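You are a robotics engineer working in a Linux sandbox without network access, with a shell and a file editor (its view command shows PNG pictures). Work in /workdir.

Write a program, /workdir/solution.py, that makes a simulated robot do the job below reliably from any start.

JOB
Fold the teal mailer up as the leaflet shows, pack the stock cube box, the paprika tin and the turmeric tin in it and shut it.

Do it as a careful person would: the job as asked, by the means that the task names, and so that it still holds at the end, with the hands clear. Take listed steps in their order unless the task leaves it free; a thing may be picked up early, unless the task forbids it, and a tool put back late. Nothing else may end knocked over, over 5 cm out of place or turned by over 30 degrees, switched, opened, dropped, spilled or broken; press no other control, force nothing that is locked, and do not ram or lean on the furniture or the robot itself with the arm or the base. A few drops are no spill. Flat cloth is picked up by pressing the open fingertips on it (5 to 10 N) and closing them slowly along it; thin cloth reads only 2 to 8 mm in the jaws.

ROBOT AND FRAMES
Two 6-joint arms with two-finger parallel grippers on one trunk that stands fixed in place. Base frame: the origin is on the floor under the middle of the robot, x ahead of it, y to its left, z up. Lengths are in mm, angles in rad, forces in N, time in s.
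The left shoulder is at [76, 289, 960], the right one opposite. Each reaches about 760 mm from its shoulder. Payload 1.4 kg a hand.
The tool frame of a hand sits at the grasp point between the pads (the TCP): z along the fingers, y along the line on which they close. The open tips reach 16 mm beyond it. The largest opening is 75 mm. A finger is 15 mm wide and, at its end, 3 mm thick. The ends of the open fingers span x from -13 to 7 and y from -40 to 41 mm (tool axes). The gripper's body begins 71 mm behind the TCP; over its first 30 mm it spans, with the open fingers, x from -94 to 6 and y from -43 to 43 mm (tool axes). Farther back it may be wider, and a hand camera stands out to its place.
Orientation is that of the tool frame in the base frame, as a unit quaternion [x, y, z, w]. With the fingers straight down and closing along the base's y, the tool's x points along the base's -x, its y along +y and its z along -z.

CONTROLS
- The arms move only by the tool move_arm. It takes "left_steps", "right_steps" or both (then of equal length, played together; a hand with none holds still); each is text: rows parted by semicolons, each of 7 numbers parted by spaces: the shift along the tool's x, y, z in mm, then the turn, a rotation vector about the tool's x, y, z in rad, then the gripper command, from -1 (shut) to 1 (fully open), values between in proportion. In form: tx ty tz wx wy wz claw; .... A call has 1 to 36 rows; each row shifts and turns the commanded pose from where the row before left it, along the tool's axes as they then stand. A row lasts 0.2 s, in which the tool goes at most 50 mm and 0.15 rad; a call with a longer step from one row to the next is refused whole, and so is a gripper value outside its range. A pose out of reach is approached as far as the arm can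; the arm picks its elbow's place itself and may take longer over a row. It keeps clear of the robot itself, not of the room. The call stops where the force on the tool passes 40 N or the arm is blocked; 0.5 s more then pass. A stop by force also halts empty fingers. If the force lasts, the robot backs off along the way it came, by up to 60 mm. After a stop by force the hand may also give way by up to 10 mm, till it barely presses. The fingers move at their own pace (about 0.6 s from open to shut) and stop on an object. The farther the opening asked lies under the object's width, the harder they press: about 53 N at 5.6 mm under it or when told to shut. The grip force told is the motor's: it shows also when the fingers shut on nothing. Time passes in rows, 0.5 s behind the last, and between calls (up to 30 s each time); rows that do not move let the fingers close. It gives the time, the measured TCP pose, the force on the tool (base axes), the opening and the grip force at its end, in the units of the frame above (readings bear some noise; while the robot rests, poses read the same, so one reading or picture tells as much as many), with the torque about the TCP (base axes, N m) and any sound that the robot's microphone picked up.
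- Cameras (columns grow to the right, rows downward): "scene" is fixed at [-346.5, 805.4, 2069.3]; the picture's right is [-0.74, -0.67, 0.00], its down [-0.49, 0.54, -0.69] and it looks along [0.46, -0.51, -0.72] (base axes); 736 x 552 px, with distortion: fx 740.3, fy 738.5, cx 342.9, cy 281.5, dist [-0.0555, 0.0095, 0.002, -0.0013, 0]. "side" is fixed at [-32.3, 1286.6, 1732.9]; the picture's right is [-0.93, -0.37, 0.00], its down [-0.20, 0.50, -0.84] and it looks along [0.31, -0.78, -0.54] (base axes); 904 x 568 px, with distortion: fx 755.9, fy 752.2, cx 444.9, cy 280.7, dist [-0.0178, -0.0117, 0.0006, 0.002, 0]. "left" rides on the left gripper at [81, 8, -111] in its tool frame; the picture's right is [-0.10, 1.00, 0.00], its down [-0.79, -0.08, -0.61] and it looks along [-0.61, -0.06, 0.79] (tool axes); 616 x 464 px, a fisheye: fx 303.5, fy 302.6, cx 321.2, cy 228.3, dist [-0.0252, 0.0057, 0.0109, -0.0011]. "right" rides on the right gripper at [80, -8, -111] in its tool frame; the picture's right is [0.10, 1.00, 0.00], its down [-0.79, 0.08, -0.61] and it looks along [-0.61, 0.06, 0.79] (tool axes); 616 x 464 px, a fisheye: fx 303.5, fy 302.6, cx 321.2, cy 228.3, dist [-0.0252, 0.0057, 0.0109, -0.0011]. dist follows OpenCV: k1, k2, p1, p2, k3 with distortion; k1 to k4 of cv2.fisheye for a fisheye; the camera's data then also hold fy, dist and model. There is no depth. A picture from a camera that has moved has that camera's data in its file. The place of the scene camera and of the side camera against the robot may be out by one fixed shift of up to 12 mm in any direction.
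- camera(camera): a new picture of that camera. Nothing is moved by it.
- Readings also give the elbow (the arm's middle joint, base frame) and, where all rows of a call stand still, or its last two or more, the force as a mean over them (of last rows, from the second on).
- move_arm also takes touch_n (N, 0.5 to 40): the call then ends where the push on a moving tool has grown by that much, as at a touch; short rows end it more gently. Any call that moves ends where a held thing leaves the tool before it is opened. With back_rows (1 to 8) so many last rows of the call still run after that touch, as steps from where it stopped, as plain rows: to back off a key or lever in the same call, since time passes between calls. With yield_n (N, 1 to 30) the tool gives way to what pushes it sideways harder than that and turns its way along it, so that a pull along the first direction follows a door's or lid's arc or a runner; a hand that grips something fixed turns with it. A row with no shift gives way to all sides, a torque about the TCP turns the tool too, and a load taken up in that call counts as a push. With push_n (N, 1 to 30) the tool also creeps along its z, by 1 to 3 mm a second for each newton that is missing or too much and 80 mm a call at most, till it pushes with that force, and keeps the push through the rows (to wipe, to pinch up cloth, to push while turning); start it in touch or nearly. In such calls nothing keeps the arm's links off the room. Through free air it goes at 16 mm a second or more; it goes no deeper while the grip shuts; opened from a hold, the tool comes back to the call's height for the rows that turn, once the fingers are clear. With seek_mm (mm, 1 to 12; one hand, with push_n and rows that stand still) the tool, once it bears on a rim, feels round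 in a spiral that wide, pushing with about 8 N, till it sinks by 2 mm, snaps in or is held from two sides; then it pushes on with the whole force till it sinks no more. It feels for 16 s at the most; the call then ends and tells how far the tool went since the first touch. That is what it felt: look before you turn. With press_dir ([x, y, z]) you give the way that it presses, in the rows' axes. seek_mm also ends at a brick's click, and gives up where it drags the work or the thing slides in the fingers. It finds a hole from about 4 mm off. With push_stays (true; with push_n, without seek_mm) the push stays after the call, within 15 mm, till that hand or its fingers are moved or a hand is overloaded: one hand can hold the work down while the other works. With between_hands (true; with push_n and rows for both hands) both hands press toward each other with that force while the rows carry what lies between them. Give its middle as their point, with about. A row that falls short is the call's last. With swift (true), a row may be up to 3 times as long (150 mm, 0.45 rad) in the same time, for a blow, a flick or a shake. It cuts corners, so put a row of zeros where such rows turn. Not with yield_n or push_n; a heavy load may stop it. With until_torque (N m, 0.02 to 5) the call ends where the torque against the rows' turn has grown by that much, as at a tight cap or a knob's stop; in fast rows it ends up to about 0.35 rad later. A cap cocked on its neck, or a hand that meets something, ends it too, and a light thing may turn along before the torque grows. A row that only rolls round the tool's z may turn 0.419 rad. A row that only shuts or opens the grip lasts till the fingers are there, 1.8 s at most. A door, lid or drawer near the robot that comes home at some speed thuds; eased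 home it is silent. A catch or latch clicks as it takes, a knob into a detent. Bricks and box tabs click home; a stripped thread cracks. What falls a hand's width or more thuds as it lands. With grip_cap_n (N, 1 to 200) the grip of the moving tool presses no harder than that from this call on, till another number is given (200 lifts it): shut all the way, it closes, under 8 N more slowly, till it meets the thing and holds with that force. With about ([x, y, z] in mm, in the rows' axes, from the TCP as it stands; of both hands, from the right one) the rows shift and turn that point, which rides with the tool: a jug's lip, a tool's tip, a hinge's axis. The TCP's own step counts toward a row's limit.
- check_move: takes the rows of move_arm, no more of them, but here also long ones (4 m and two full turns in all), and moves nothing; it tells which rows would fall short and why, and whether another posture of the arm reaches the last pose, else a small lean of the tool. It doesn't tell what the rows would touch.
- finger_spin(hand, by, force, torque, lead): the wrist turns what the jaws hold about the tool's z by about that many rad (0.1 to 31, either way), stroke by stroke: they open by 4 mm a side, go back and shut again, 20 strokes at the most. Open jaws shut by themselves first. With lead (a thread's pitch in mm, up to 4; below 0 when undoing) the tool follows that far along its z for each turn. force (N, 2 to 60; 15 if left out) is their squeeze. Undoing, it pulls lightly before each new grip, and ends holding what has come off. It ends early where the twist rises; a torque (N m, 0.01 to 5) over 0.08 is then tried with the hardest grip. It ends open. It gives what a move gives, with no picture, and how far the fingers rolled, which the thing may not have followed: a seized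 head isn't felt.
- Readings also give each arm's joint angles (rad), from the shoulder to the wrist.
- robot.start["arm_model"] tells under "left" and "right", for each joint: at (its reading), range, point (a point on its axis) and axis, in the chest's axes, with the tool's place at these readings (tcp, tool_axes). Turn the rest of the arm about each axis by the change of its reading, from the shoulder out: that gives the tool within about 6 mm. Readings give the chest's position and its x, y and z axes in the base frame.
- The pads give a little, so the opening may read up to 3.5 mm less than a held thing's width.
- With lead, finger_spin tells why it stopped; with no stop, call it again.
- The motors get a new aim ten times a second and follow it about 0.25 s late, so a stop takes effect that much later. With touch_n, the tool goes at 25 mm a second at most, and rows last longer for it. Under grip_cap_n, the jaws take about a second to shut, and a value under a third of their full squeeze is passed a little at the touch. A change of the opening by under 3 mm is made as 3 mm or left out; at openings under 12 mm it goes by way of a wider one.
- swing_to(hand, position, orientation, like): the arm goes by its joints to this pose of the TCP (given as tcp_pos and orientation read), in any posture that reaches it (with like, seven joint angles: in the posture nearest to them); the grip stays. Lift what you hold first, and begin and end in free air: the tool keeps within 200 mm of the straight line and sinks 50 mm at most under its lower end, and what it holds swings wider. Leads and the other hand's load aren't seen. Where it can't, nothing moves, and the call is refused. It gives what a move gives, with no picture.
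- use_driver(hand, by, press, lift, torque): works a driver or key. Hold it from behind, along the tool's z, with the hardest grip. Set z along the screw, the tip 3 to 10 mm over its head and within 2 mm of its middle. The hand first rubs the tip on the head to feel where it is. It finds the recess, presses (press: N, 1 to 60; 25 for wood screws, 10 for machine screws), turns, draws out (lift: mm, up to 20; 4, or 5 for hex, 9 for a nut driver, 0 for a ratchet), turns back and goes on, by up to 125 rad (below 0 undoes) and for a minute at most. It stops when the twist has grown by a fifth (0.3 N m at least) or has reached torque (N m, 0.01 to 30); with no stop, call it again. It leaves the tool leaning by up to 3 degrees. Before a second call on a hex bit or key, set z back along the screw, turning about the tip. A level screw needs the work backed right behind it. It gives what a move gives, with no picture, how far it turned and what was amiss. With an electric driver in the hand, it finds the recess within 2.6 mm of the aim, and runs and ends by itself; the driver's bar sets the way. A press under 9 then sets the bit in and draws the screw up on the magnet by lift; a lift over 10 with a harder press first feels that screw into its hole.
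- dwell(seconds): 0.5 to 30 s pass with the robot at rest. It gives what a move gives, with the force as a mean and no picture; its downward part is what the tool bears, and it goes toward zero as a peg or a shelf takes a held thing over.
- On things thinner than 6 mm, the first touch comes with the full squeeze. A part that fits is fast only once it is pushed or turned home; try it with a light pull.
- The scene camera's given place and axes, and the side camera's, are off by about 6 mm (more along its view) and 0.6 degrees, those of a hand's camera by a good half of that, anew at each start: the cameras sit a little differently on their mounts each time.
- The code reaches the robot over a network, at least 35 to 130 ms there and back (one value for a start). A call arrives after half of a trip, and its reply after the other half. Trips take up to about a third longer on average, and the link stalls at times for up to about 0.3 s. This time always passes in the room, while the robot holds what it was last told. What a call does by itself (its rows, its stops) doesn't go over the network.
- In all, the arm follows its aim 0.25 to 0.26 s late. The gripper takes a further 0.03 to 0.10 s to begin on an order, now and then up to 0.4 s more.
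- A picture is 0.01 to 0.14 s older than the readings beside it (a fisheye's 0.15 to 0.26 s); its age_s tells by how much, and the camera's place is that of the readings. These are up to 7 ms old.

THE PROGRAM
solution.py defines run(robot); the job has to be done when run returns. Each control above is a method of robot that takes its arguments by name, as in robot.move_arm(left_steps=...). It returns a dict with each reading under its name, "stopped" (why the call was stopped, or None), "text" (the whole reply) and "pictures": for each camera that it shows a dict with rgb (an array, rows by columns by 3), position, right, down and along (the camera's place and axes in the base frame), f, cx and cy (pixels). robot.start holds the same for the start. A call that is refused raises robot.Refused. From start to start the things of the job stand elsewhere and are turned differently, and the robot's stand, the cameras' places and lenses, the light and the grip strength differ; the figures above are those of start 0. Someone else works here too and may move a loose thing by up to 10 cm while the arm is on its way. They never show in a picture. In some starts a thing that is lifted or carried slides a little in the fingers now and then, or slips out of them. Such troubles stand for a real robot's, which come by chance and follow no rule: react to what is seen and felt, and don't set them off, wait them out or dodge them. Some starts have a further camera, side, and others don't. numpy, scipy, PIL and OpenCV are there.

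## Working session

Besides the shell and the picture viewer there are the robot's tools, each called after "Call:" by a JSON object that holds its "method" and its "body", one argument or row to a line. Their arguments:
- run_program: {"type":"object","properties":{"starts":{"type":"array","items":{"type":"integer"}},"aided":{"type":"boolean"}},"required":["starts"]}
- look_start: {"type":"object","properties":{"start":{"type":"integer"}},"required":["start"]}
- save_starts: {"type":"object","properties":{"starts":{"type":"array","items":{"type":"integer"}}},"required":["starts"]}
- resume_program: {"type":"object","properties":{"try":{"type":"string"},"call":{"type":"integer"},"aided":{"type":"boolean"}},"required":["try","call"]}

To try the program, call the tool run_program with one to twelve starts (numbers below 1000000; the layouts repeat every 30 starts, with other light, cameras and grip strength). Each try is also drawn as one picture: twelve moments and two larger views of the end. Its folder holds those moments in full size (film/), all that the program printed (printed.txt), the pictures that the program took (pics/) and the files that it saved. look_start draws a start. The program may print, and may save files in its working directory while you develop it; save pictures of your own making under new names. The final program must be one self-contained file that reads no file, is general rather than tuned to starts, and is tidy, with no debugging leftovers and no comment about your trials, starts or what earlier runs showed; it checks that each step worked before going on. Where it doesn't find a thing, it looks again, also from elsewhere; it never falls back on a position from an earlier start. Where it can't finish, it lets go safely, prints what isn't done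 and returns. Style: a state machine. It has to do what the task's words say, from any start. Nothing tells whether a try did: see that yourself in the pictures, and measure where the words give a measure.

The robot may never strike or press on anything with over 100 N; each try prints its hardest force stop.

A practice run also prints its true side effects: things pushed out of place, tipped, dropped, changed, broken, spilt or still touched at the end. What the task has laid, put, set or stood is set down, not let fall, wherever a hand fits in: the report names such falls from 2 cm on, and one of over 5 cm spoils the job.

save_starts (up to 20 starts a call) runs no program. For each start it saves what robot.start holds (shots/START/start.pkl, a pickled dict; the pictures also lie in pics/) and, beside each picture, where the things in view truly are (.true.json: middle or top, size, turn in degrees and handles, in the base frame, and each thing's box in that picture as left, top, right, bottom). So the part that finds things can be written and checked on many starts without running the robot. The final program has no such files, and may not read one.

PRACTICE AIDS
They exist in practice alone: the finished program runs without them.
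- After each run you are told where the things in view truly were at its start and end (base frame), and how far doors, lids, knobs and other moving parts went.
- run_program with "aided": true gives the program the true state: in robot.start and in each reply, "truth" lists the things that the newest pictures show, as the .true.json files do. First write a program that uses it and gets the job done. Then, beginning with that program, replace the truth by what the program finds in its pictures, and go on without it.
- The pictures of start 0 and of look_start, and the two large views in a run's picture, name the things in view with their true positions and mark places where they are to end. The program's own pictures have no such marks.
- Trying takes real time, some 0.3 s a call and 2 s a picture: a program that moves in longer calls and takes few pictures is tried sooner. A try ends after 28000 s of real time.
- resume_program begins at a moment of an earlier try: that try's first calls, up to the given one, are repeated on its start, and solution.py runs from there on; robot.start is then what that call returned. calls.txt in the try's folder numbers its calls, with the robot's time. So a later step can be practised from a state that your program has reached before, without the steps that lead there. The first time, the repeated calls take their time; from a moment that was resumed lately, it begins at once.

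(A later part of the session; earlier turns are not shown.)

```bash
cd /workdir; cat src/c_arm.py src/f_room.py
```

```text
# ---------------------------------------------------------------- arms

ERROR_SIZE = np.r_[np.radians([1.0, 1.5, 1.5, 3, 3, 5]), [4, 4, 4], np.radians([0.5, 0.5, 0.5]),
                   np.radians([0.01, 0.1, 0.2, 0.4, 0.4, 0.1]), np.radians([0.08] * 6)]


class Trouble(Exception):
    """A step did not work out."""


class Arm:
    """One arm with its calibration. Poses are true poses; joint angles are the motors' readings."""

    def __init__(self, hand, reading):
        self.hand = hand
        self.chain = Chain(SIDE[hand])
        self.errors = np.zeros(len(ERROR_SIZE))
        self.mount = MOUNTS[hand]
        self.note(reading)
        self.rebase()
        self.claw = float(np.clip(self.width / 37.5 - 1, -1, 1))

    def note(self, reading):
        self.read = pose(Rotation.from_quat(reading[self.hand + '_orientation']).as_matrix(),
                         reading[self.hand + '_tcp_pos'])
        self.q = np.delete(reading[self.hand + '_joint angles'], 2)
        self.width = reading[self.hand + '_gripper_width']
        self.force = vec(*reading[self.hand + '_ft_force'])

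    def rebase(self):
        """Take the place where the arm stands for its command."""
        self.sent, self.aim = self.read, self.q.copy()
        self.lead, self.push, self.torque = np.zeros(6), np.zeros(4), np.zeros(6)

    def strain(self):
        """On which side of its play each joint lies, from -1 to 1."""
        return np.clip((self.chain.solve(self.sent) - self.q - self.torque / STIFFNESS) / (0.5 * FRICTION), -1, 1)

    def stand(self, errors):
        return pose(p=self.chain.shoulder) @ nudge(errors[6:12]) @ pose(p=-self.chain.shoulder)

    def true_pose(self, q, strain, errors=None, load=None):
        e = self.errors if errors is None else errors
        load = self.chain.load(q) if load is None else load
        return self.stand(e) @ self.chain.forward(q + e[:6] + e[12:18] * load + e[18:] * strain)[0]

    def joints_for(self, T, sag=True):
        e = self.errors
        q = self.chain.solve(inverse(self.stand(e)) @ T) - e[:6]
        return q - e[12:18] * self.chain.load(q) if sag else q

    @property
    def now(self):
        return self.true_pose(self.q - FLEX * self.torque, self.strain())

    @property
    def meant(self):
        return self.true_pose(self.aim, np.zeros(6))

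    def order(self, q, push):
        """The pose to command so that the joints come to q while the fingertips push with a force."""
        self.lead = np.clip(self.lead + (q - self.aim) / np.radians(0.12), -1, 1)
        self.aim, self.push = q, push
        self.torque = self.chain.torques(q, push)
        return self.chain.forward(q + (FRICTION - self.errors[18:]) * self.lead + self.torque * (1 / STIFFNESS + FLEX))[0]


class Step:
    """A waypoint: a tool pose, the force that the fingertips exert there, and the opening in mm."""

    def __init__(self, T, push=(0, 0, 0), width=None, offset=0.0, speed=None):
        self.T, self.push, self.width, self.speed = T, vec(*push, offset), width, speed

    def changed(self, shift=0.0, force=0.0):
        return Step(pose(self.T[:3, :3], self.T[:3, 3] + shift), self.push[:3] + force, self.width, self.push[3], self.speed)

    def towards(self, other, t):
        push = self.push + t * (other.push - self.push)
        return Step(blend(self.T, other.T, t), push[:3], self.width + t * (other.width - self.width), push[3], other.speed)

    def tip(self, T=None):
        return carry(self.T if T is None else T, TIP + (0, self.push[3], 0))


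class Body:
    """Both arms, moved along paths of true poses."""

    def __init__(self, robot):
        self.robot = robot
        self.reading = robot.start
        self.arms = {hand: Arm(hand, robot.start) for hand in SIDE}
        self.sounds, self.clicks = [], 0

    def __getitem__(self, hand):
        return self.arms[hand]

    def hear(self, reading):
        self.reading = reading
        for arm in self.arms.values():
            arm.note(reading)
        heard = [line for line in reading['text'].split('\n') if 'heard' in line]
        self.sounds += heard
        self.clicks += ' '.join(heard).count('click')

    def dwell(self, seconds):
        self.hear(self.robot.dwell(seconds=seconds))

    def play(self, rows, **options):
        """Play rows of (joints, push, claw) for one hand or both. Something slipping from the fingers does not end them."""
        orders = [{hand: (arm.order(*rows[hand][i][:2]), rows[hand][i][2]) if hand in rows else (arm.sent, arm.claw)
                   for hand, arm in self.arms.items()} for i in range(len(next(iter(rows.values()))))]
        slips = 0
        while orders:
            text, left_after = {hand: [] for hand in SIDE}, []
            while len(left_after) < 36 and (not left_after or left_after[-1]):
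                rest = left_after[-1] if left_after else orders
                gaps = [apart(self[hand].sent, T) for hand, (T, _) in rest[0].items()]
                parts = int(max(max(mm / 48, rad / 0.145) for mm, rad in gaps)) + 1
                for hand, (T, claw) in rest[0].items():
                    arm, T = self[hand], blend(self[hand].sent, T, 1 / parts)
                    D = inverse(arm.sent) @ T
                    text[hand].append(' '.join(f'{v:.5f}' for v in (*D[:3, 3], *rotvec(D[:3, :3]), claw)))
                    arm.sent, arm.claw = T, claw
                left_after.append(rest[parts == 1:])
            self.hear(self.robot.move_arm(**{hand + '_steps': ';'.join(text[hand]) for hand in SIDE}, **options))
            short = [line for line in self.reading['text'].split('\n') if 'out of reach' in line]
            stop = short[0] if short else self.reading['stopped']
            slipped = re.search(r'row (\d+).*left the tool', stop or '')
            if slipped and slips < 5:
                slips, orders = slips + 1, ([orders] + left_after)[int(slipped[1]) - 1]
                for arm in self.arms.values():
                    arm.sent = arm.read
            elif stop:
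                for arm in self.arms.values():
                    arm.rebase()
                raise Trouble(stop)
            else:
                orders = left_after[-1]

    def move(self, paths, speed=90, spin=0.6, by_joints=False, **options):
        """Take hands through lists of waypoints, in step with each other."""
        paths = {hand: [s if isinstance(s, Step) else Step(s) for s in (p if isinstance(p, list) else [p])]
                 for hand, p in paths.items()}
        rows = {hand: [] for hand in paths}
        last = {hand: (self[hand].meant, self[hand].aim, self[hand].push, self[hand].claw) for hand in paths}
        for i in range(max(map(len, paths.values()))):
            goals = {hand: path[min(i, len(path) - 1)] for hand, path in paths.items()}
            count = 1
            for hand, goal in goals.items():
                mm, rad = apart(last[hand][0], goal.T)
                newton = np.linalg.norm((goal.push - last[hand][2])[:3])
                pace = goal.speed or speed
                count = max(count, int(np.ceil(max((mm + newton) / pace, rad / spin, newton / 15) / 0.2)) + 3 * by_joints)
            for hand, goal in goals.items():
                T, q, push, claw = last[hand]
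                end = self[hand].joints_for(goal.T)
                shut = claw if goal.width is None else float(np.clip(goal.width / 37.5 - 1, -1, 1))
                for t in np.arange(1, count + 1) / count:
                    joints = q + (end - q) * t * t * (3 - 2 * t) if by_joints else self[hand].joints_for(blend(T, goal.T, t))
                    if leeway(joints) < min(0.0, leeway(q)):
                        raise Trouble(f'the {hand} hand cannot reach {np.round(goal.T[:3, 3])}')
                    rows[hand].append((joints, push + (goal.push - push) * t, claw + (shut - claw) * t))
                last[hand] = (goal.T, end, goal.push, shut)
        self.play(rows, **options)

    def look(self, camera):
        view = View(self.robot.camera(camera=camera)['pictures'][camera])
        view.name = camera
        if camera in SIDE:
            arm = self[camera]
            view.q, view.strain, view.width = arm.q.copy(), arm.strain(), arm.width
            view.pose = arm.now @ arm.mount
        return view


# ---------------------------------------------------------------- keeping clear

def block(xs, ys, zs):
    return list(product(xs, ys, zs))


def faces(corners):
    return np.unique(ConvexHull(corners).equations.round(4), axis=0)


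FINGERTIP = np.array(block((-5, 6), (0, 3), (16,)), float)
FINGER = np.vstack([FINGERTIP, block((-33, 6), (0, 10), (-21,)), block((-75, 6), (0, 26), (-62,)), block((-75, 6), (0, 26), (-71,))])
WEDGE = 37.0
PALM = np.array(block((-94, -60, -27, 6), (-43, 0, 43), (-56, -101)), float)
CAMERA = np.array(block((74, 102), (-20, 0, 20), (-95, -138)) + block((0,), (-8, 8), (-117, -130)), float)
SOLIDS = [faces(FINGER), faces(PALM), faces(CAMERA)]
FINGER_SKIN = np.vstack([FINGER[k:k + 4] + t * (FINGER[k + 4:k + 8] - FINGER[k:k + 4]) for k in (0, 4) for t in (0.25, 0.5, 0.75, 1)])
FINGER_BALLS = np.array([(4, 1, 18, 5), (5, 10, -21, 5), (-33, 10, -17, 5), (-4, 27, -62, 5),
                         (-62, 17, -47, 6), (-93, 18, -58, 5)], float)
HAND_BALLS = np.array([(x, s * y, z, r) for s in (-1, 1) for x, y, z, r in
                       ((1, 38, -80, 4), (-93, 32, -79, 7), (-40, 42, -89, 6), (-22, 12, -86, 26), (-66, 12, -86, 26))]
                      + [(90, 0, -126, 18), (86, 0, -102, 9), (48, 0, -123, 9), (17, 0, -124, 8),
                         (-45, 0, -122, 32), (-45, 0, -157, 32)], float)
WRIST_BALLS = np.array([(17, 7, 1538, 41), (-46, 1, 1541, 36), (13, 0, 1482, 47)], float)
FOREARM_BALLS = np.array([(15, -6, 1467, 44), (31, -3, 1422, 28), (28, 0, 1390, 30), (28, 0, 1360, 31),
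                          (33, -10, 1310, 34), (38, -30, 1266, 40)], float)
UPPER_BALLS = np.array([(80, 0, 960, 48), (78, 0, 1011, 48), (80, 4, 1075, 48), (86, 4, 1132, 47), (75, 28, 1237, 88)], float)
RADII = np.concatenate([b[:, 3] for b in (UPPER_BALLS, FINGER_BALLS, FINGER_BALLS, HAND_BALLS, WRIST_BALLS, FOREARM_BALLS)])
TRUNK_FRONT, TRUNK_HIGH = 161.0, 867.0
CLEARANCE = vec(2, 16, 14, 16, 18, 18, 14, 8)
EXCUSED, REGAINED = vec(0.5, 0.5, 0.5, 0.1, 0.05, 0.05, 0.5, 0.5), vec(30, 30, 30, 40, 50, 50, 30, 30)


def on_hand(T, width, finger, body):
    """Points of both fingers and of the hand's body, for a stack of poses and openings."""
    local = np.vstack([finger, finger * (1, -1, 1), body])
    side = np.r_[np.ones(len(finger)), -np.ones(len(finger)), np.zeros(len(body))]
    return carry(T, local) + (width[:, None] * side / 2)[..., None] * T[:, None, :3, 1]


def balls(chain, q, width):
    """Centres of the balls that stand for an arm and its hand, for a stack of joint angles and openings."""
    moved = chain.links(q)
    upper, wrist, forearm = (carry(moved[link], (part[:, :3] + (0, 300, 0)) * (1, chain.side, 1))
                             for link, part in ((1, UPPER_BALLS), (3, WRIST_BALLS), (2, FOREARM_BALLS)))
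    return np.concatenate([upper, on_hand(moved[5] @ chain.tool, width, FINGER_BALLS[:, :3], HAND_BALLS[:, :3]), wrist, forearm], 1)


def distances(a, b):
    squares = (a * a).sum(-1)[..., None] + (b * b).sum(-1)[..., None, :] - 2 * a @ b.swapaxes(-1, -2)
    return np.sqrt(np.maximum(squares, 0))


def gap_between(a, b):
    return (distances(a, b) - RADII[:, None] - RADII).min((-1, -2))


def gap_to_points(T, width, points, ease):
    """The hand's distance from points; near the fingertips, which are meant to touch, it counts as more."""
    P = T[:3, :3].T @ (points - T[:3, 3]).T
    P = P[:, (np.abs(P[1]) < 85) & (np.abs(P[0]) < 125) & (P[2] < 40) & (P[2] > -165)]
    if not P.size:
        return 25.0
    Q = np.array([P[0], np.abs(P[1]) - width / 2, P[2]])
    gaps = [(F[:, :3] @ X + F[:, 3:]).max(0) for X, F in zip((Q, P, P), SOLIDS)]
    gaps[0] += np.maximum(0, ease * (1 - np.sqrt(Q[0] ** 2 + Q[1] ** 2 + (Q[2] - TIP[2]) ** 2) / 32))
    return min(g.min() for g in gaps)


def outside(a, b):
    """Signed distance from a square corner, given the distances from its two sides."""
    return np.hypot(np.maximum(a, 0), np.maximum(b, 0)) + np.minimum(np.maximum(a, b), 0)


def gap_to_trunk(centres):
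    """An arm's distance from the trunk, from the mast on it, and from its own upper arm."""
    x, y, z = np.moveaxis(centres, -1, 0)
    trunk = (np.minimum(outside(x - TRUNK_FRONT, z - TRUNK_HIGH) - 4, np.hypot(x + 25, y) - 30) - RADII).min(-1)
    own = distances(centres[..., :5, :], centres[..., 5:33, :]) - RADII[:5, None] - RADII[5:33]
    return np.minimum(trunk, own.min((-1, -2)) - 5)


def gap_to_limits(q):
    """An arm's margin from its joints' limits and from its full stretch, in mm. Passing them counts fourfold."""
    bend = q[..., 2] - 0.24
    gap = np.minimum(120 * leeway(q), 64.5 * bend * np.where(bend > 0, bend, 2) - 3)
    return np.minimum(gap, 4 * gap)


def strangeness(x):
    """The misfit of a value that lies x spreads from the usual."""
    return x * np.sqrt(0.25 + x * x / 4)


class Blocked(Trouble):
    """A hand finds no way to a place."""


class Thing:
    """An upright prism: the pose of its middle, its half sizes, and a radius by which its outline is rounded out."""

    def __init__(self, T, half, radius=0.0):
        self.T, self.half, self.radius = T, vec(*half), radius

    def at(self, T):
        return Thing(T, self.half, self.radius)

    def gap_in_plan(self, points):
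        d = np.abs((points[..., :2] - self.T[:2, 3]) @ self.T[:2, :2]) - self.half[:2]
        return outside(d[..., 0], d[..., 1]) - self.radius

    def gap(self, points):
        return outside(self.gap_in_plan(points), np.abs(points[..., 2] - self.T[2, 3]) - self.half[2])


class Room:
    """What the arms have to keep clear of: the leaflet beyond far, the table from its edge on, and the things on it."""

    def __init__(self, body):
        self.body = body
        self.edge, self.far = 0.0, 900.0
        self.board, self.goods, self.in_hand = None, {}, None

    @property
    def things(self):
        return [thing for name, thing in (('board', self.board), *self.goods.items()) if thing and name != self.in_hand]

    def gaps(self, hand, T, q, width, mailers, ease):
        """For a stack of poses the margins in mm (joint limits, trunk, leaflet, table, mailer, things), and the arm's balls."""
        centres = balls(self.body[hand].chain, q, width)
        card = [min(gap_to_points(T[k], width[k], m.cloud, ease) - 1.5, (distances(centres[k, -11:], m.tall) - RADII[-11:, None]).min(initial=25))
                for k, m in enumerate(mailers)]
        skin = on_hand(T, width, np.vstack([FINGERTIP, FINGER_SKIN]), np.vstack([PALM, CAMERA]))
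        things = np.min([thing.gap(skin).min(1) for thing in self.things] + [np.full(len(T), 25.0)], 0)
        leaflet = (self.far + 0.4 * (centres[..., 2] - TABLE) - centres[..., 0] - RADII).min(1) + 5
        table = on_hand(T, width, FINGER[4:], np.vstack([PALM, CAMERA]))[..., 2].min(1) - TABLE - 3
        return np.c_[gap_to_limits(q), gap_to_trunk(centres), leaflet, table, card, things], centres

    def ordered(self, hand, steps):
        """The arm's balls at the poses that are commanded for steps, which is what the robot's own guard goes by."""
        arm = self.body[hand]
        q = arm.joints_for(np.array([step.T for step in steps]), False)
        q = q + arm.chain.torques(q, np.array([step.push for step in steps])) * (1 / STIFFNESS + FLEX)
        return balls(arm.chain, q, np.array([step.width for step in steps]))

    def standing(self, hand):
        """The balls of an arm at rest: where it is, and where it is commanded to be."""
        arm = self.body[hand]
        return balls(arm.chain, np.array([arm.aim, arm.chain.solve(arm.sent)]), np.full(2, arm.width))

    def berth(self, mailer):
        """How well the mailer lies: on the table, and clear of the leaflet and of the board."""
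        if mailer.berth is None:
            points = mailer.bent({}).cloud[::2]
            low = points[points[:, 2] < TABLE + 45]
            mailer.berth = min(mailer.place[0] - self.edge - 20, self.far + 8 - points[:, 0].max(),
                               mailer.place[1] - self.board.T[1, 3] - 60, self.board.gap_in_plan(low).min() - 8)
        return mailer.berth

    def margins(self, moments):
        """A row of margins for each moment, which is a mailer and the steps that one hand or both are at."""
        out, both, arms = np.full((len(moments), 16), 25.0), [len(steps) == 2 for _, steps in moments], []
        for column, hand in zip((0, 7), SIDE):
            rows = [k for k, (_, steps) in enumerate(moments) if hand in steps]
            if rows:
                steps = [moments[k][1][hand] for k in rows]
                T, width = np.array([step.T for step in steps]), np.array([step.width for step in steps])
                gaps, centres = self.gaps(hand, T, self.body[hand].joints_for(T, False), width, [moments[k][0] for k in rows], 20.0)
                orders, tips = self.ordered(hand, steps), carry(T, TIP)
                gaps[:, 1] = np.minimum(gaps[:, 1], gap_to_trunk(orders))
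                pressing = (np.array([step.push[2] for step in steps]) < -4) & (tips[:, 2] < TABLE + 15)
                out[rows, column:column + 7] = np.c_[gaps, np.where(pressing, tips[:, 0] - self.edge - 4, 25)]
                arms.append(np.array([centres, orders])[:, np.take(both, rows)])
        if any(both):
            out[both, 14] = gap_between(*arms).min(0) - 8
        out[:, 15] = [self.berth(mailer) for mailer, _ in moments]
        return out

    def best(self, build, free, first=None, tries=4, enough=5.0):
        """Choose free values, given as (usual, spread), so that the moments built from them keep clear.
        Gives a cost, the hands' least margin and the values."""
        (usual, spread), rng = np.array(list(free.values()), float).T, np.random.default_rng(0)

        def tried(x):
            margins = self.margins(list(build(dict(zip(free, usual + spread * x)))))
            tight = np.maximum(0, 14 - margins.ravel()) / 7
            misfit = np.r_[strangeness(x), tight * (0.25 + 0.5 * tight) * (4 / (3 + len(margins))) ** 0.5]
            return misfit @ misfit, margins[:, :-1].min(), x, misfit

        def descend(x):
            now, damping, stalls = tried(x), 0.3, 0
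            while now[0] > 0.3 and stalls < 2:
                before, _, x, misfit = now
                steps = rng.choice((-0.08, 0.08), len(x))
                slopes = np.array([tried(x + dx)[3] - misfit for dx in np.diag(steps)]) / steps[:, None]
                for _ in range(4):
                    trial = tried(x - capped(np.linalg.solve(slopes @ slopes.T + damping * np.eye(len(x)), slopes @ misfit), 1.5))
                    if trial[0] < before:
                        now, damping = trial, damping / 2.5
                        break
                    damping = min(5 * damping, 100)
                stalls += now[0] > 0.96 * before
            return now
        found = descend(([(first or {}).get(key, value[0]) for key, value in free.items()] - usual) / spread)
        for _ in range(tries - 1):
            if found[0] > enough:
                found = min(found, descend(0.6 * found[2] + 0.7 * rng.normal(size=len(free))), key=lambda end: end[0])
        return found[0], found[1], dict(zip(free, usual + spread * found[2]))

    def route(self, hand, goal, width, mailer, load=0.0):
        """Poses by which a hand, with a load of some radius, gets to a goal by its joints: trees grow from both ends till they meet."""
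        arm, other, rng = self.body[hand], self.standing(OTHER[hand]), np.random.default_rng(0)
        ends = np.array([arm.aim, arm.joints_for(goal)])
        sag = [end - arm.joints_for(arm.true_pose(end, np.zeros(6)), False) for end in ends]

        def placed(q):
            return arm.true_pose(q, np.zeros(6))

        def margins(q):
            T, found = arm.stand(arm.errors) @ arm.chain.forward(q + arm.errors[:6] - np.mean(sag, 0))[0], []
            for opening in {round(width / 4) * 4, round(arm.width / 4) * 4}:
                gaps, centres = self.gaps(hand, T, q, np.full(len(q), opening), [mailer] * len(q), 0.0)
                if load:
                    gaps[:, 4] = np.minimum(gaps[:, 4], distances(T[:, :3, 3], mailer.cloud).min(1) - load)
                    gaps[:, 5] = np.min([gaps[:, 5]] + [thing.gap(T[:, :3, 3]) - load for thing in self.things], 0)
                found.append(np.c_[gaps, gap_between(centres[:, None], other) - 6])
            return np.min(found, 0)
        at_ends = margins(ends) - 2

        def reach(a, b):
            count = 1 + int(np.abs(b - a).max() / 0.05)
            for first in range(0, count, 12):
                q = a + (b - a) * np.arange(first + 1, min(first + 12, count) + 1)[:, None] / count
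                eased = [least + REGAINED * np.maximum(0, np.abs(q - end).max(1)[:, None] - EXCUSED) for end, least in zip(ends, at_ends)]
                blocked = (margins(q) < np.minimum(CLEARANCE, np.minimum(*eased))).any(1)
                if blocked.any():
                    return (first + blocked.argmax()) / count
            return 1.0
        trees, path = ([[ends[0]]], [[ends[1]]]), list(ends) if reach(*ends) == 1 else None
        for attempt in range(0 if path else 900):
            k = attempt % 2
            branch = trees[k][int(len(trees[k]) * rng.random() ** 0.6)]
            T = placed(branch[-1])
            R = between(T[:3, :3], placed(ends[1 - k])[:3, :3], rng.uniform(-0.5, 0.6))
            q = arm.joints_for(pose(R, T[:3, 3] + rng.normal(size=3) * 70 + (0, 40 * SIDE[hand], 40)))
            if len(branch) == 1 and attempt % 6 < 4:
                q = arm.joints_for(pose(T[:3, :3], T[:3, 3] + rng.normal(size=3) * 15 + rng.random(2) @ [-90 * T[:3, 2], (0, 0, 90)]))
            q = branch[-1] + reach(branch[-1], q) * (q - branch[-1])
            if np.abs(q - branch[-1]).max() > 0.08:
                trees[k].append(branch + [q])
                near = min(trees[1 - k], key=lambda way: np.linalg.norm(way[-1] - q))
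                if reach(q, near[-1]) == 1:
                    path = (branch + [q] + near[::-1])[::1 - 2 * k]
                    break
        if path is None:
            raise Blocked(f'no clear way for the {hand} hand')
        vias, i = [], 0
        while i < len(path) - 1:
            i = next(n for n in range(len(path) - 1, i, -1) if n == i + 1 or reach(path[i], path[n]) == 1)
            vias.append(placed(path[i]))
        return vias[:-1] + [goal]
```

```bash
cd /workdir; cat src/i_goods.py src/j_pack.py; cat vis.py vt.py; cat off.py | head -80
```

```text
# ---------------------------------------------------------------- seeing the goods

BOX = 'stock cube box'
GOODS = {BOX: Thing(pose(), (18, 34, 10)), 'paprika tin': Thing(pose(), (0, 0, 10), 22), 'turmeric tin': Thing(pose(), (0, 0, 10), 22)}
BOARD = Thing(pose(), (135, 60, 6))


def coloured_part(name):
    """Corners of what has a thing's own colour: the whole box, the lid of a tin."""
    if name == BOX:
        return np.array(block((-18, 18), (-34, 34), (-10, 10)), float)
    return np.array([(22 * cosd(angle), 22 * sind(angle), z) for angle in range(0, 360, 12) for z in (-2, 10)])


def without_print(image, size):
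    return cv2.morphologyEx(image, cv2.MORPH_CLOSE, cv2.getStructuringElement(cv2.MORPH_ELLIPSE, (int(size) | 1,) * 2))


def find_good(views, name, allowed, support):
    """The pose of a thing somewhere on the allowed part of the map, or None. support gives the height of what lies under a point."""
    tint = without_print(np.max([view.overhead(view.tints[name], TABLE + 26) for view in views], 0), 7)
    score, found = (cv2.blur(tint, (9, 9)) - 0.7 * cv2.blur(tint, (27, 27))) * allowed, [(0.0, None)]
    while score.max() > 0.15 and len(found) < 5 and found[-1][0] < 0.8:
        spot = MAP.reshape(-1, 2)[score.argmax()]
        found.append(fit_good(views, name, vec(*spot, support(spot) + 10)))
        score = score * (np.linalg.norm(MAP - spot, axis=2) > 40)
    share, T = max(found, key=lambda fit: fit[0])
    return T if share > 0.55 else None


def fit_good(views, name, middle):
    """Fit a thing's outline to pictures. Gives the share of it that shows in the best of them, and the thing's pose."""
    corners, scales = coloured_part(name), [view.focal[0] / np.linalg.norm(middle - view.pose[:3, 3]) for view in views]
    tints = [without_print(view.tints[name], 26 * scale) for view, scale in zip(views, scales)]

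    def placed(x):
        return pose(rz(x[3]), middle + x[:3])

    def edges(view, tint, scale, T, mm):
        points, along = rim(corners[ConvexHull(view.project(carry(T, corners))).vertices], 4.0)
        points = points + 2 * along
        pixels, normals = across(view, carry(T, points), along @ T[:3, :3].T, view.pose)
        normals *= np.sign(((view.project(T[:3, 3]) - pixels) * normals).sum(1))[:, None]
        where, height, _, _ = find_steps(tint, pixels, normals, max(2.0, mm * scale))
        seen = pixels + (where[:, None] - 0.8 * (name == BOX)) * normals
        good = (height > 0.25) & (sample(view.hidden, seen - 3 * normals, 1.0) < 0.5)
        return lambda x: np.where(good, ((view.project(carry(placed(x), points)) - seen) * normals).sum(1), 9 * mm) / max(1.2, 1.5 * scale)

    def refined(start):
        x = start
        for mm in (14, 7, 3, 2):
            offsets = [edges(*each, placed(x), mm) for each in zip(views, tints, scales)]
            x = least_squares(lambda x: np.concatenate([off(x) for off in offsets] + [(x - start) / (20, 20, 0.5, 40)]), x,
                              loss='cauchy', f_scale=mm / 3).x
        return max((np.abs(off(x)) < 1.2).mean() for off in offsets), placed(x)
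    return max((refined(vec(0, 0, 0, yaw)) for yaw in (range(-75, 90, 30) if name == BOX else (0,))), key=lambda fit: fit[0])


# ---------------------------------------------------------------- packing

PADS = vec(-3, 0, 8)


def heading_of(v):
    return np.degrees(np.arctan2(v[1], v[0]))


def leaning(heading, lean):
    """A hand that closes level and points down and along a heading."""
    return rz(heading) @ ry(-lean) @ DOWN


class Packer(Folds):

    def __init__(self, body):
        super().__init__(body)
        self.goods, self.taken_at = self.room.goods, None

    def packed(self, name):
        thing, frame = self.goods[name], inverse(self.mailer.frame)
        u, v, w = np.abs(carry(frame @ thing.T, coloured_part(name))).max(0)
        return u < 58 and v < 82 and w < 50

    def packing(self, name, slot, flip):
        """A thing is taken across its width and set down at a slot of the floor, leaning about as it did when it was taken."""
        thing, hand = self.goods[name], 'right'
        middle, width, length = thing.T[:3, 3], 2 * (thing.half[1] + thing.radius), thing.half[0] + thing.radius
        radial, wide = heading_of(middle - self.body[hand].chain.shoulder), min(75.0, width + 24)
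        square = (heading_of(thing.T[:3, 0]) - radial + 90) % 180 - 90

        def build(m, p):
            heading = radial + (square - 180 * flip * np.sign(square) if name == BOX else p['heading'])
            pick = pose(leaning(heading, p['lean']), middle) @ pose(p=-PADS)
            pick = shifted(pick, max(0, middle[2] - 7 - lowest(pick, width)) * UP)
            held, lean, u, v = carry(inverse(pick), middle), p['lean'] + p['tip'], slot[0] + p['u'], slot[1] + p['v']

            def over(u, w, lean):
                return pose(leaning(m.place[2] + p['turn'], lean), m.spot('floor', u, v, w)) @ pose(p=-held)
            put = over(u, 3 + 10 * cosd(p['tip']) + length * abs(sind(p['tip'])), lean)
            put = shifted(put, max(0, TABLE + 4 - lowest(put, width)) * UP)
            high, loose = max(lean, p['high lean']), min(75.0, width + 10)
            steps = [Step(shifted(pick, 40 * UP), width=wide), Step(pick, width=wide), Step(shifted(pick, 70 * UP), width=width),
                     *(Step(T, width=width) for T in (over(-65, 100, high), over(-18, 78, high), shifted(put, m.way(-4, 0, 24)))),
                     Step(put, width=loose), Step(shifted(drawn_back(put, 40), 6 * UP), width=loose), Step(over(-65, 100, high), width=loose)]
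            return [(m, {hand: step}) for step in steps]
        free = {'lean': (46 if name == BOX else 33, 10), 'tip': (0, 7), 'high lean': (46, 10), 'u': (0, 2), 'v': (0, 1), 'turn': (0, 4 if name == BOX else 10)}
        return build, free if name == BOX else {**free, 'heading': (0, 25)}

    def pack(self, name):
        hand, arm, thing = 'right', self.body['right'], self.goods[name]
        others = [other for key, other in self.goods.items() if key != name]
        self.room.in_hand, self.room.far = name, max(self.room.far, thing.T[0, 3] + 70)
        slots = [(30, 0), (30, 25), (30, -25), (-18, 0)] if name == BOX else [(-16, 29), (-16, -29), (-16, 0), (28, 29), (28, -29)]
        slots = [slot for slot in slots if all(other.gap(carry(self.mailer.frame @ pose(p=(*slot, 13)), rim(coloured_part(name)[::2] * LEVEL, 8)[0])).min() > 1 for other in others)]
        if not slots:
            raise Trouble(f'there is no room in the mailer for the {name}')
        ways = [self.packing(name, slots[0], flip) for flip in (0, 1)] if name == BOX else [self.packing(name, slot, 0) for slot in slots[:2]]
        hover, pick, lifted, *way_in, put, clear, away = steps = [steps[hand] for _, steps in self.plan(ways)]
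        self.room.in_hand = None
        self.make_room(hand, steps)
        self.arrive({hand: hover})
        self.grasp(name, hover, pick)
        self.go({hand: Step(shifted(arm.meant, 70 * UP))}, speed=90)
        self.still_holds(name)
        self.room.in_hand = name
        self.haul(way_in[0].T)
        self.still_holds(name)
        self.confirm()
        self.go({hand: [step.T for step in way_in[1:]]}, speed=70)
        self.set_down(put.T)
        self.goods[name] = thing.at(put.T @ inverse(pick.T) @ thing.T)
        self.go({hand: [clear, away]}, speed=70)

    def haul(self, goal):
        self.go({'right': self.room.route('right', goal, self.body['right'].width, self.mailer, 30.0)}, speed=150, spin=0.5, by_joints=True)

    def set_down(self, T):
        arm = self.body['right']
        self.go({'right': [Step(shifted(T, 3 * UP), speed=40), Step(T, -3 * UP, speed=15)]})
        self.note(f'put h{arm.now[2, 3] - T[2, 3]:.1f} w{arm.width:.1f}')
        self.taken_at = None
        self.go({'right': [Step(arm.now, width=min(75.0, arm.width + more)) for more in (5, 5, 11, 11)]})

    def put_back(self):
        """Return a thing that is still in the fingers to where it was taken."""
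        T, self.taken_at = self.taken_at, None
        if T is not None and self.body['right'].width > 15:
            self.haul(shifted(T, 70 * UP))
            self.set_down(T)

    def grasp(self, name, hover, pick):
        """Look at the thing from just above, line the fingers up with it, come down and shut them."""
        hand, arm, planned = 'right', self.body['right'], self.goods[name].T
        for _ in range(5):
            seen = self.sight_good(name)
            twist = (heading_of(seen[:3, 0]) - heading_of(planned[:3, 0]) + 90) % 180 - 90 if name == BOX else 0.0
            shift = (seen[:3, 3] - planned[:3, 3]) * LEVEL
            if np.linalg.norm(shift) > 18 or abs(twist) > 12:
                raise Moved(f'the {name} has moved')
            change = pose(p=shift) @ about(planned, UP, twist)
            off = carry(inverse(change @ hover.T), carry(arm.now, PADS)) - PADS
            self.note(f'aim {off}')
            if abs(off[1]) < (0.9 if name == BOX else 3) and np.linalg.norm(off) < 5:
                break
            self.go({hand: [Step(change @ hover.T)] * 2}, speed=30)
        T = change @ pick.T
        self.go({hand: [Step(shifted(T, 22 * UP), speed=60), Step(T), Step(T)]}, speed=30)
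        self.note(f'down {carry(inverse(T), arm.now[:3, 3])}')
        if arm.now[2, 3] > T[2, 3] + 7:
            raise Trouble(f'a finger has landed on the {name}')
        self.go({hand: [Step(T, width=0.0)] * 6}, grip_cap_n=GRIP)
        self.taken_at = T
        self.note(f'shut w{arm.width:.1f}')
        self.still_holds(name)

    def still_holds(self, name):
        if self.body['right'].width < 15:
            raise Trouble(f'the {name} is not in the fingers')
exec(open('/workdir/lib.py').read());exec(open('/workdir/src/z_dev.py').read())
import glob,time
def unpack(d):
    rgb=cv2.imdecode(d['png'],1)
    v=View(dict(rgb=rgb,f=d['focal'][0],fy=d['focal'][1],cx=d['centre'][0],cy=d['centre'][1],dist=d['dist'],model='fisheye' if d['fisheye'] else '',right=d['pose'][:3,0],down=d['pose'][:3,1],along=d['pose'][:3,2],position=d['pose'][:3,3]))
    v.name=d['name'];v.hidden=np.float32(cv2.imdecode(d['hidden'],0));return v
def load(f):
    d=pickle.load(open(f,'rb'));d['views']=[unpack(v) for v in d['views']];d['true']=Mailer(*d['true']);d['guess']=Mailer(*d['guess']);return d
def crop(v,m,size=(480,400),lines=(),img=None,pad=30):
    P=v.project(m.cloud);lo=np.maximum(P.min(0)-pad,0);hi=np.minimum(P.max(0)+pad,v.size);c=(lo+hi)/2;S=min(np.array(size)/np.maximum(hi-lo,50))
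    A=np.array([[S,0,size[0]/2-S*c[0]],[0,S,size[1]/2-S*c[1]]]);im=cv2.warpAffine(v.rgb if img is None else img,A,size,flags=cv2.INTER_CUBIC)
    for pts,col in lines:
        for p in pts@A[:,:2].T+A[:,2]:
            if np.isfinite(p).all() and np.abs(p).max()<5000: cv2.circle(im,(int(p[0]*16),int(p[1]*16)),12,col,-1,cv2.LINE_AA,4)
    return im
def save(rows,out='/tmp/v.png'):
    W=max(sum(i.shape[1] for i in r) for r in rows)
    cv2.imwrite(out,np.vstack([np.pad(np.hstack(r),((0,0),(0,W-sum(i.shape[1] for i in r)),(0,0))) for r in rows])[...,::-1])
exec(open('/workdir/vis.py').read())
def fixed_of(d): return [n for n in NAMES if n.split()[0] in d['latched'] and 'wing' not in n]
def diff(x,t,lim=3.5):
    e=x-t;return f'({e[0]:.1f},{e[1]:.1f},{e[2]:.1f}) '+' '.join(f"{SHORT[TN[n]]}:{a:.0f}/{b:.0f}" for n,a,b in zip(NAMES[1:],x[3:],t[3:]) if abs(a-b)>lim)
if __name__=='__main__':
  E=[]
  for f in sorted(sum([glob.glob(f'runs/{r}/rec_*.pkl') for r in sys.argv[1:]],[])):
    if pickle.load(open(f,'rb'))['kind']!='inspect': continue
    d=load(f);t0=time.time();F=Fit(d['views'],d['guess'],fixed_of(d));F.slide(vec(15,15,6));F.settle();t=state_of(d['true']);a,b=F.support();E.append(F.state-t)
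    print(f[5:-4].replace('start','').replace('/rec',''),d['step'][:18].replace('the ',''),f'{time.time()-t0:.1f}s {a/b:.2f}',diff(F.state,t))
  E=np.array(E);print('mean',np.median(E,0));print('mad',1.5*np.median(abs(E-np.median(E,0)),0))
exec(open('/workdir/lib.py').read());exec(open('/workdir/src/z_dev.py').read());exec(open('/workdir/lay.py').read())
import time
st=pickle.load(open('/workdir/shots/11/start.pkl','rb'))
class R_: start=st
class Planned(Exception): pass
class Off(Packer):
    quiet=False
    def note(s,t):
        if not s.quiet: print('  ',t,flush=True)
    def arrive(s,g): raise Planned
    def make_room(s,*a): raise Planned
def offline(place,angles={},far=700,edge=250,cls=None):
    b=Body(R_);b.robot=None;j=(cls or Off)(b);j.mailer=Mailer(place).bent(angles);j.room.board=BOARD.at(pose(p=(500,-500,746)));j.room.far=far;j.room.edge=edge
    for h in SIDE: b[h].aim=b[h].chain.solve(pose(DOWN,(270,450*SIDE[h],950)));b[h].width=0
    return j
def attempt(j,op):
    try: op(j)
    except Planned: return 'ok'
    except Misplaced as e: return e.args[0]
    except Trouble as e: return str(e)
KINDS=[f'{h}:{n}' for h in 'lr' for n in 'joint trunk easel table card things edge'.split()]+['arms','berth']
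def worst(room,M,below=9):
    g=room.margins(list(M));return ' '.join(f'{n}={v:.0f}@{i}' for n,v,i in zip(KINDS,g.min(0),g.argmin(0)) if v<below)
def ways_of(j,op):
    got=[]
    def grab(ways,*a,**k): got.extend(ways);raise Planned
    j.plan=grab;attempt(j,op);del j.plan;return got
def tune(op,angles,place,loose=(80,150,40),options=None,start={},wide=1.5,far=700,edge=250,tries=8,tag=''):
    j=offline(place,angles,far,edge);m=j.mailer
    for k,(build,free) in enumerate(ways_of(j,op)):
        if options and k not in options: continue
        f={n:(start.get(n,a),b*wide) for n,(a,b) in free.items()};f.update({n:(a,max(b,1e-3)) for n,a,b in zip(('x','y','yaw'),place,loose)})
        made=lambda p:build(m.moved([p['x'],p['y'],p['yaw']]),p);t=time.time()
        c,g,p=j.room.best(made,f,tries=tries,enough=1.0);j.moments=list(made(p))
        print(f'{tag} way{k} cost {c:.1f} m{g:.1f} {time.time()-t:.0f}s',' '.join(f'{n}={v:.0f}' for n,v in p.items()),'|',worst(j.room,j.moments),flush=True)
    return j
def show(j,idx,out='/tmp/plan.png'): draw([j.moments[i] for i in idx],out)
WALLS={'front':89,'back':89,'left wing':22,**{f'{h} {e} ear':-30 for h in SIDE for e in('front','back')}};EARS={**WALLS,**{f'{h} {e} ear':86 for h in SIDE for e in('front','back')}}
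def rolled(h): return {h+' outer':90,h+' top':80,h+' inner':100,h+' front ear':90,h+' back ear':90}
TRAY={'front':90,'back':90,**rolled('left'),**rolled('right')};HALF={**EARS,'front':90,'back':90,**rolled('right')}
OPEN={**TRAY,'flap':68,'left wing':103,'right wing':103,'lid':0}
OPS={'pinch':(lambda j:j.pinch_wing(),{}),'back':(lambda j:j.raise_back(),{'left wing':18}),
 'setB':(lambda j:j.press_back(),{'back':60,'left wing':25}),'kinkF':(lambda j:j.kink('front',65),{'back':91,'left wing':25,'left back ear':-30,'right back ear':-30}),'front':(lambda j:j.press_front(),{'back':93,'left wing':20,'front':30,'left back ear':-30,'right back ear':-30}),
 'eLB':(lambda j:j.turn_ear('left','back'),WALLS),'eLF':(lambda j:j.turn_ear('left','front'),{**WALLS,'left back ear':86}),
 'eRB':(lambda j:j.turn_ear('right','back'),{**WALLS,'left back ear':86,'left front ear':86}),'eRF':(lambda j:j.turn_ear('right','front'),{**EARS,'right front ear':0}),
 'kinkR':(lambda j:j.kink('right outer',27),EARS),'rollR':(lambda j:j.roll_side('right'),{**EARS,'right outer':10}),
 'flatten':(lambda j:j.twist(['left'],'left wing',-22),HALF),
 'kinkL':(lambda j:j.kink('left outer',27),{**HALF,'left wing':-2}),'rollL':(lambda j:j.roll_side('left'),{**HALF,'left wing':-2,'left outer':10}),
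 'flap':(lambda j:j.twist(['left','right'],'flap',118,-30),TRAY),'wingR':(lambda j:j.crimp_wing('right'),{**TRAY,'flap':68,'lid':-10}),
 'wingL':(lambda j:j.crimp_wing('left'),{**TRAY,'flap':68,'lid':0,'right wing':103}),'tuck':(lambda j:j.tuck(),OPEN),'lid':(lambda j:j.press_lid(),{**OPEN,'lid':75,'flap':99})}
def furnished(s,safe_edge=True):
    place,g,edge=layout(s);j=offline(place,{},0,edge);j.room.far=max(j.mailer.cloud[:,0].max()+10,650)
    if safe_edge: j.room.edge=round(j.mailer.cloud[:,0].min()+10)
    yaw=g[BOX]['yaw']+90;j.room.board=BOARD.at(pose(rz(yaw),(*g['paprika tin']['centre'][:2],746)))
    j.goods.update({k:GOODS[k].at(pose(rz(yaw),g[k]['centre'])) for k in GOODS})
    return j
class Seq(Off):
    def note(s,t): s.log.append(t)
def sequence(s,names=None):
    j=furnished(s);j.__class__=Seq;out=[f'L{s} e{j.room.edge} f{j.room.far:.0f} {np.round(j.mailer.place)}'];t0=time.time()
    for n in names or OPS:
        op,A=OPS[n];j.mailer=Mailer(j.mailer.place).bent(A);j.may_move=True
        for k in range(3):
            j.log=[];r=attempt(j,op);c=j.log[0].split()[1:3]
            if isinstance(r,str):
                out.append(f'{n}:{float(c[0]):.0f}'+('' if float(c[0])<9 else '('+worst(j.room,j.moments,2)+')')+('' if r=='ok' else '!'));break
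            j.log=[];rr=attempt(j,lambda j:(j.drag_to if A.get('back',0)<70 else j.carry_to)(r))
            if rr=='ok': j.mailer=Mailer(j.moments[-1][0].place).bent(A)
            out.append(f'[{n}:{float(c[0]):.0f}>{np.round(j.mailer.place).astype(int)}'.replace('  ',' ')+f' c{float(j.log[-1].split()[1]):.0f}'+'*'*(len(j.log)-1)+('' if rr=='ok' else '!')+']');j.may_move=k<1
    print(' '.join(out),f'{time.time()-t0:.0f}s',flush=True)
```

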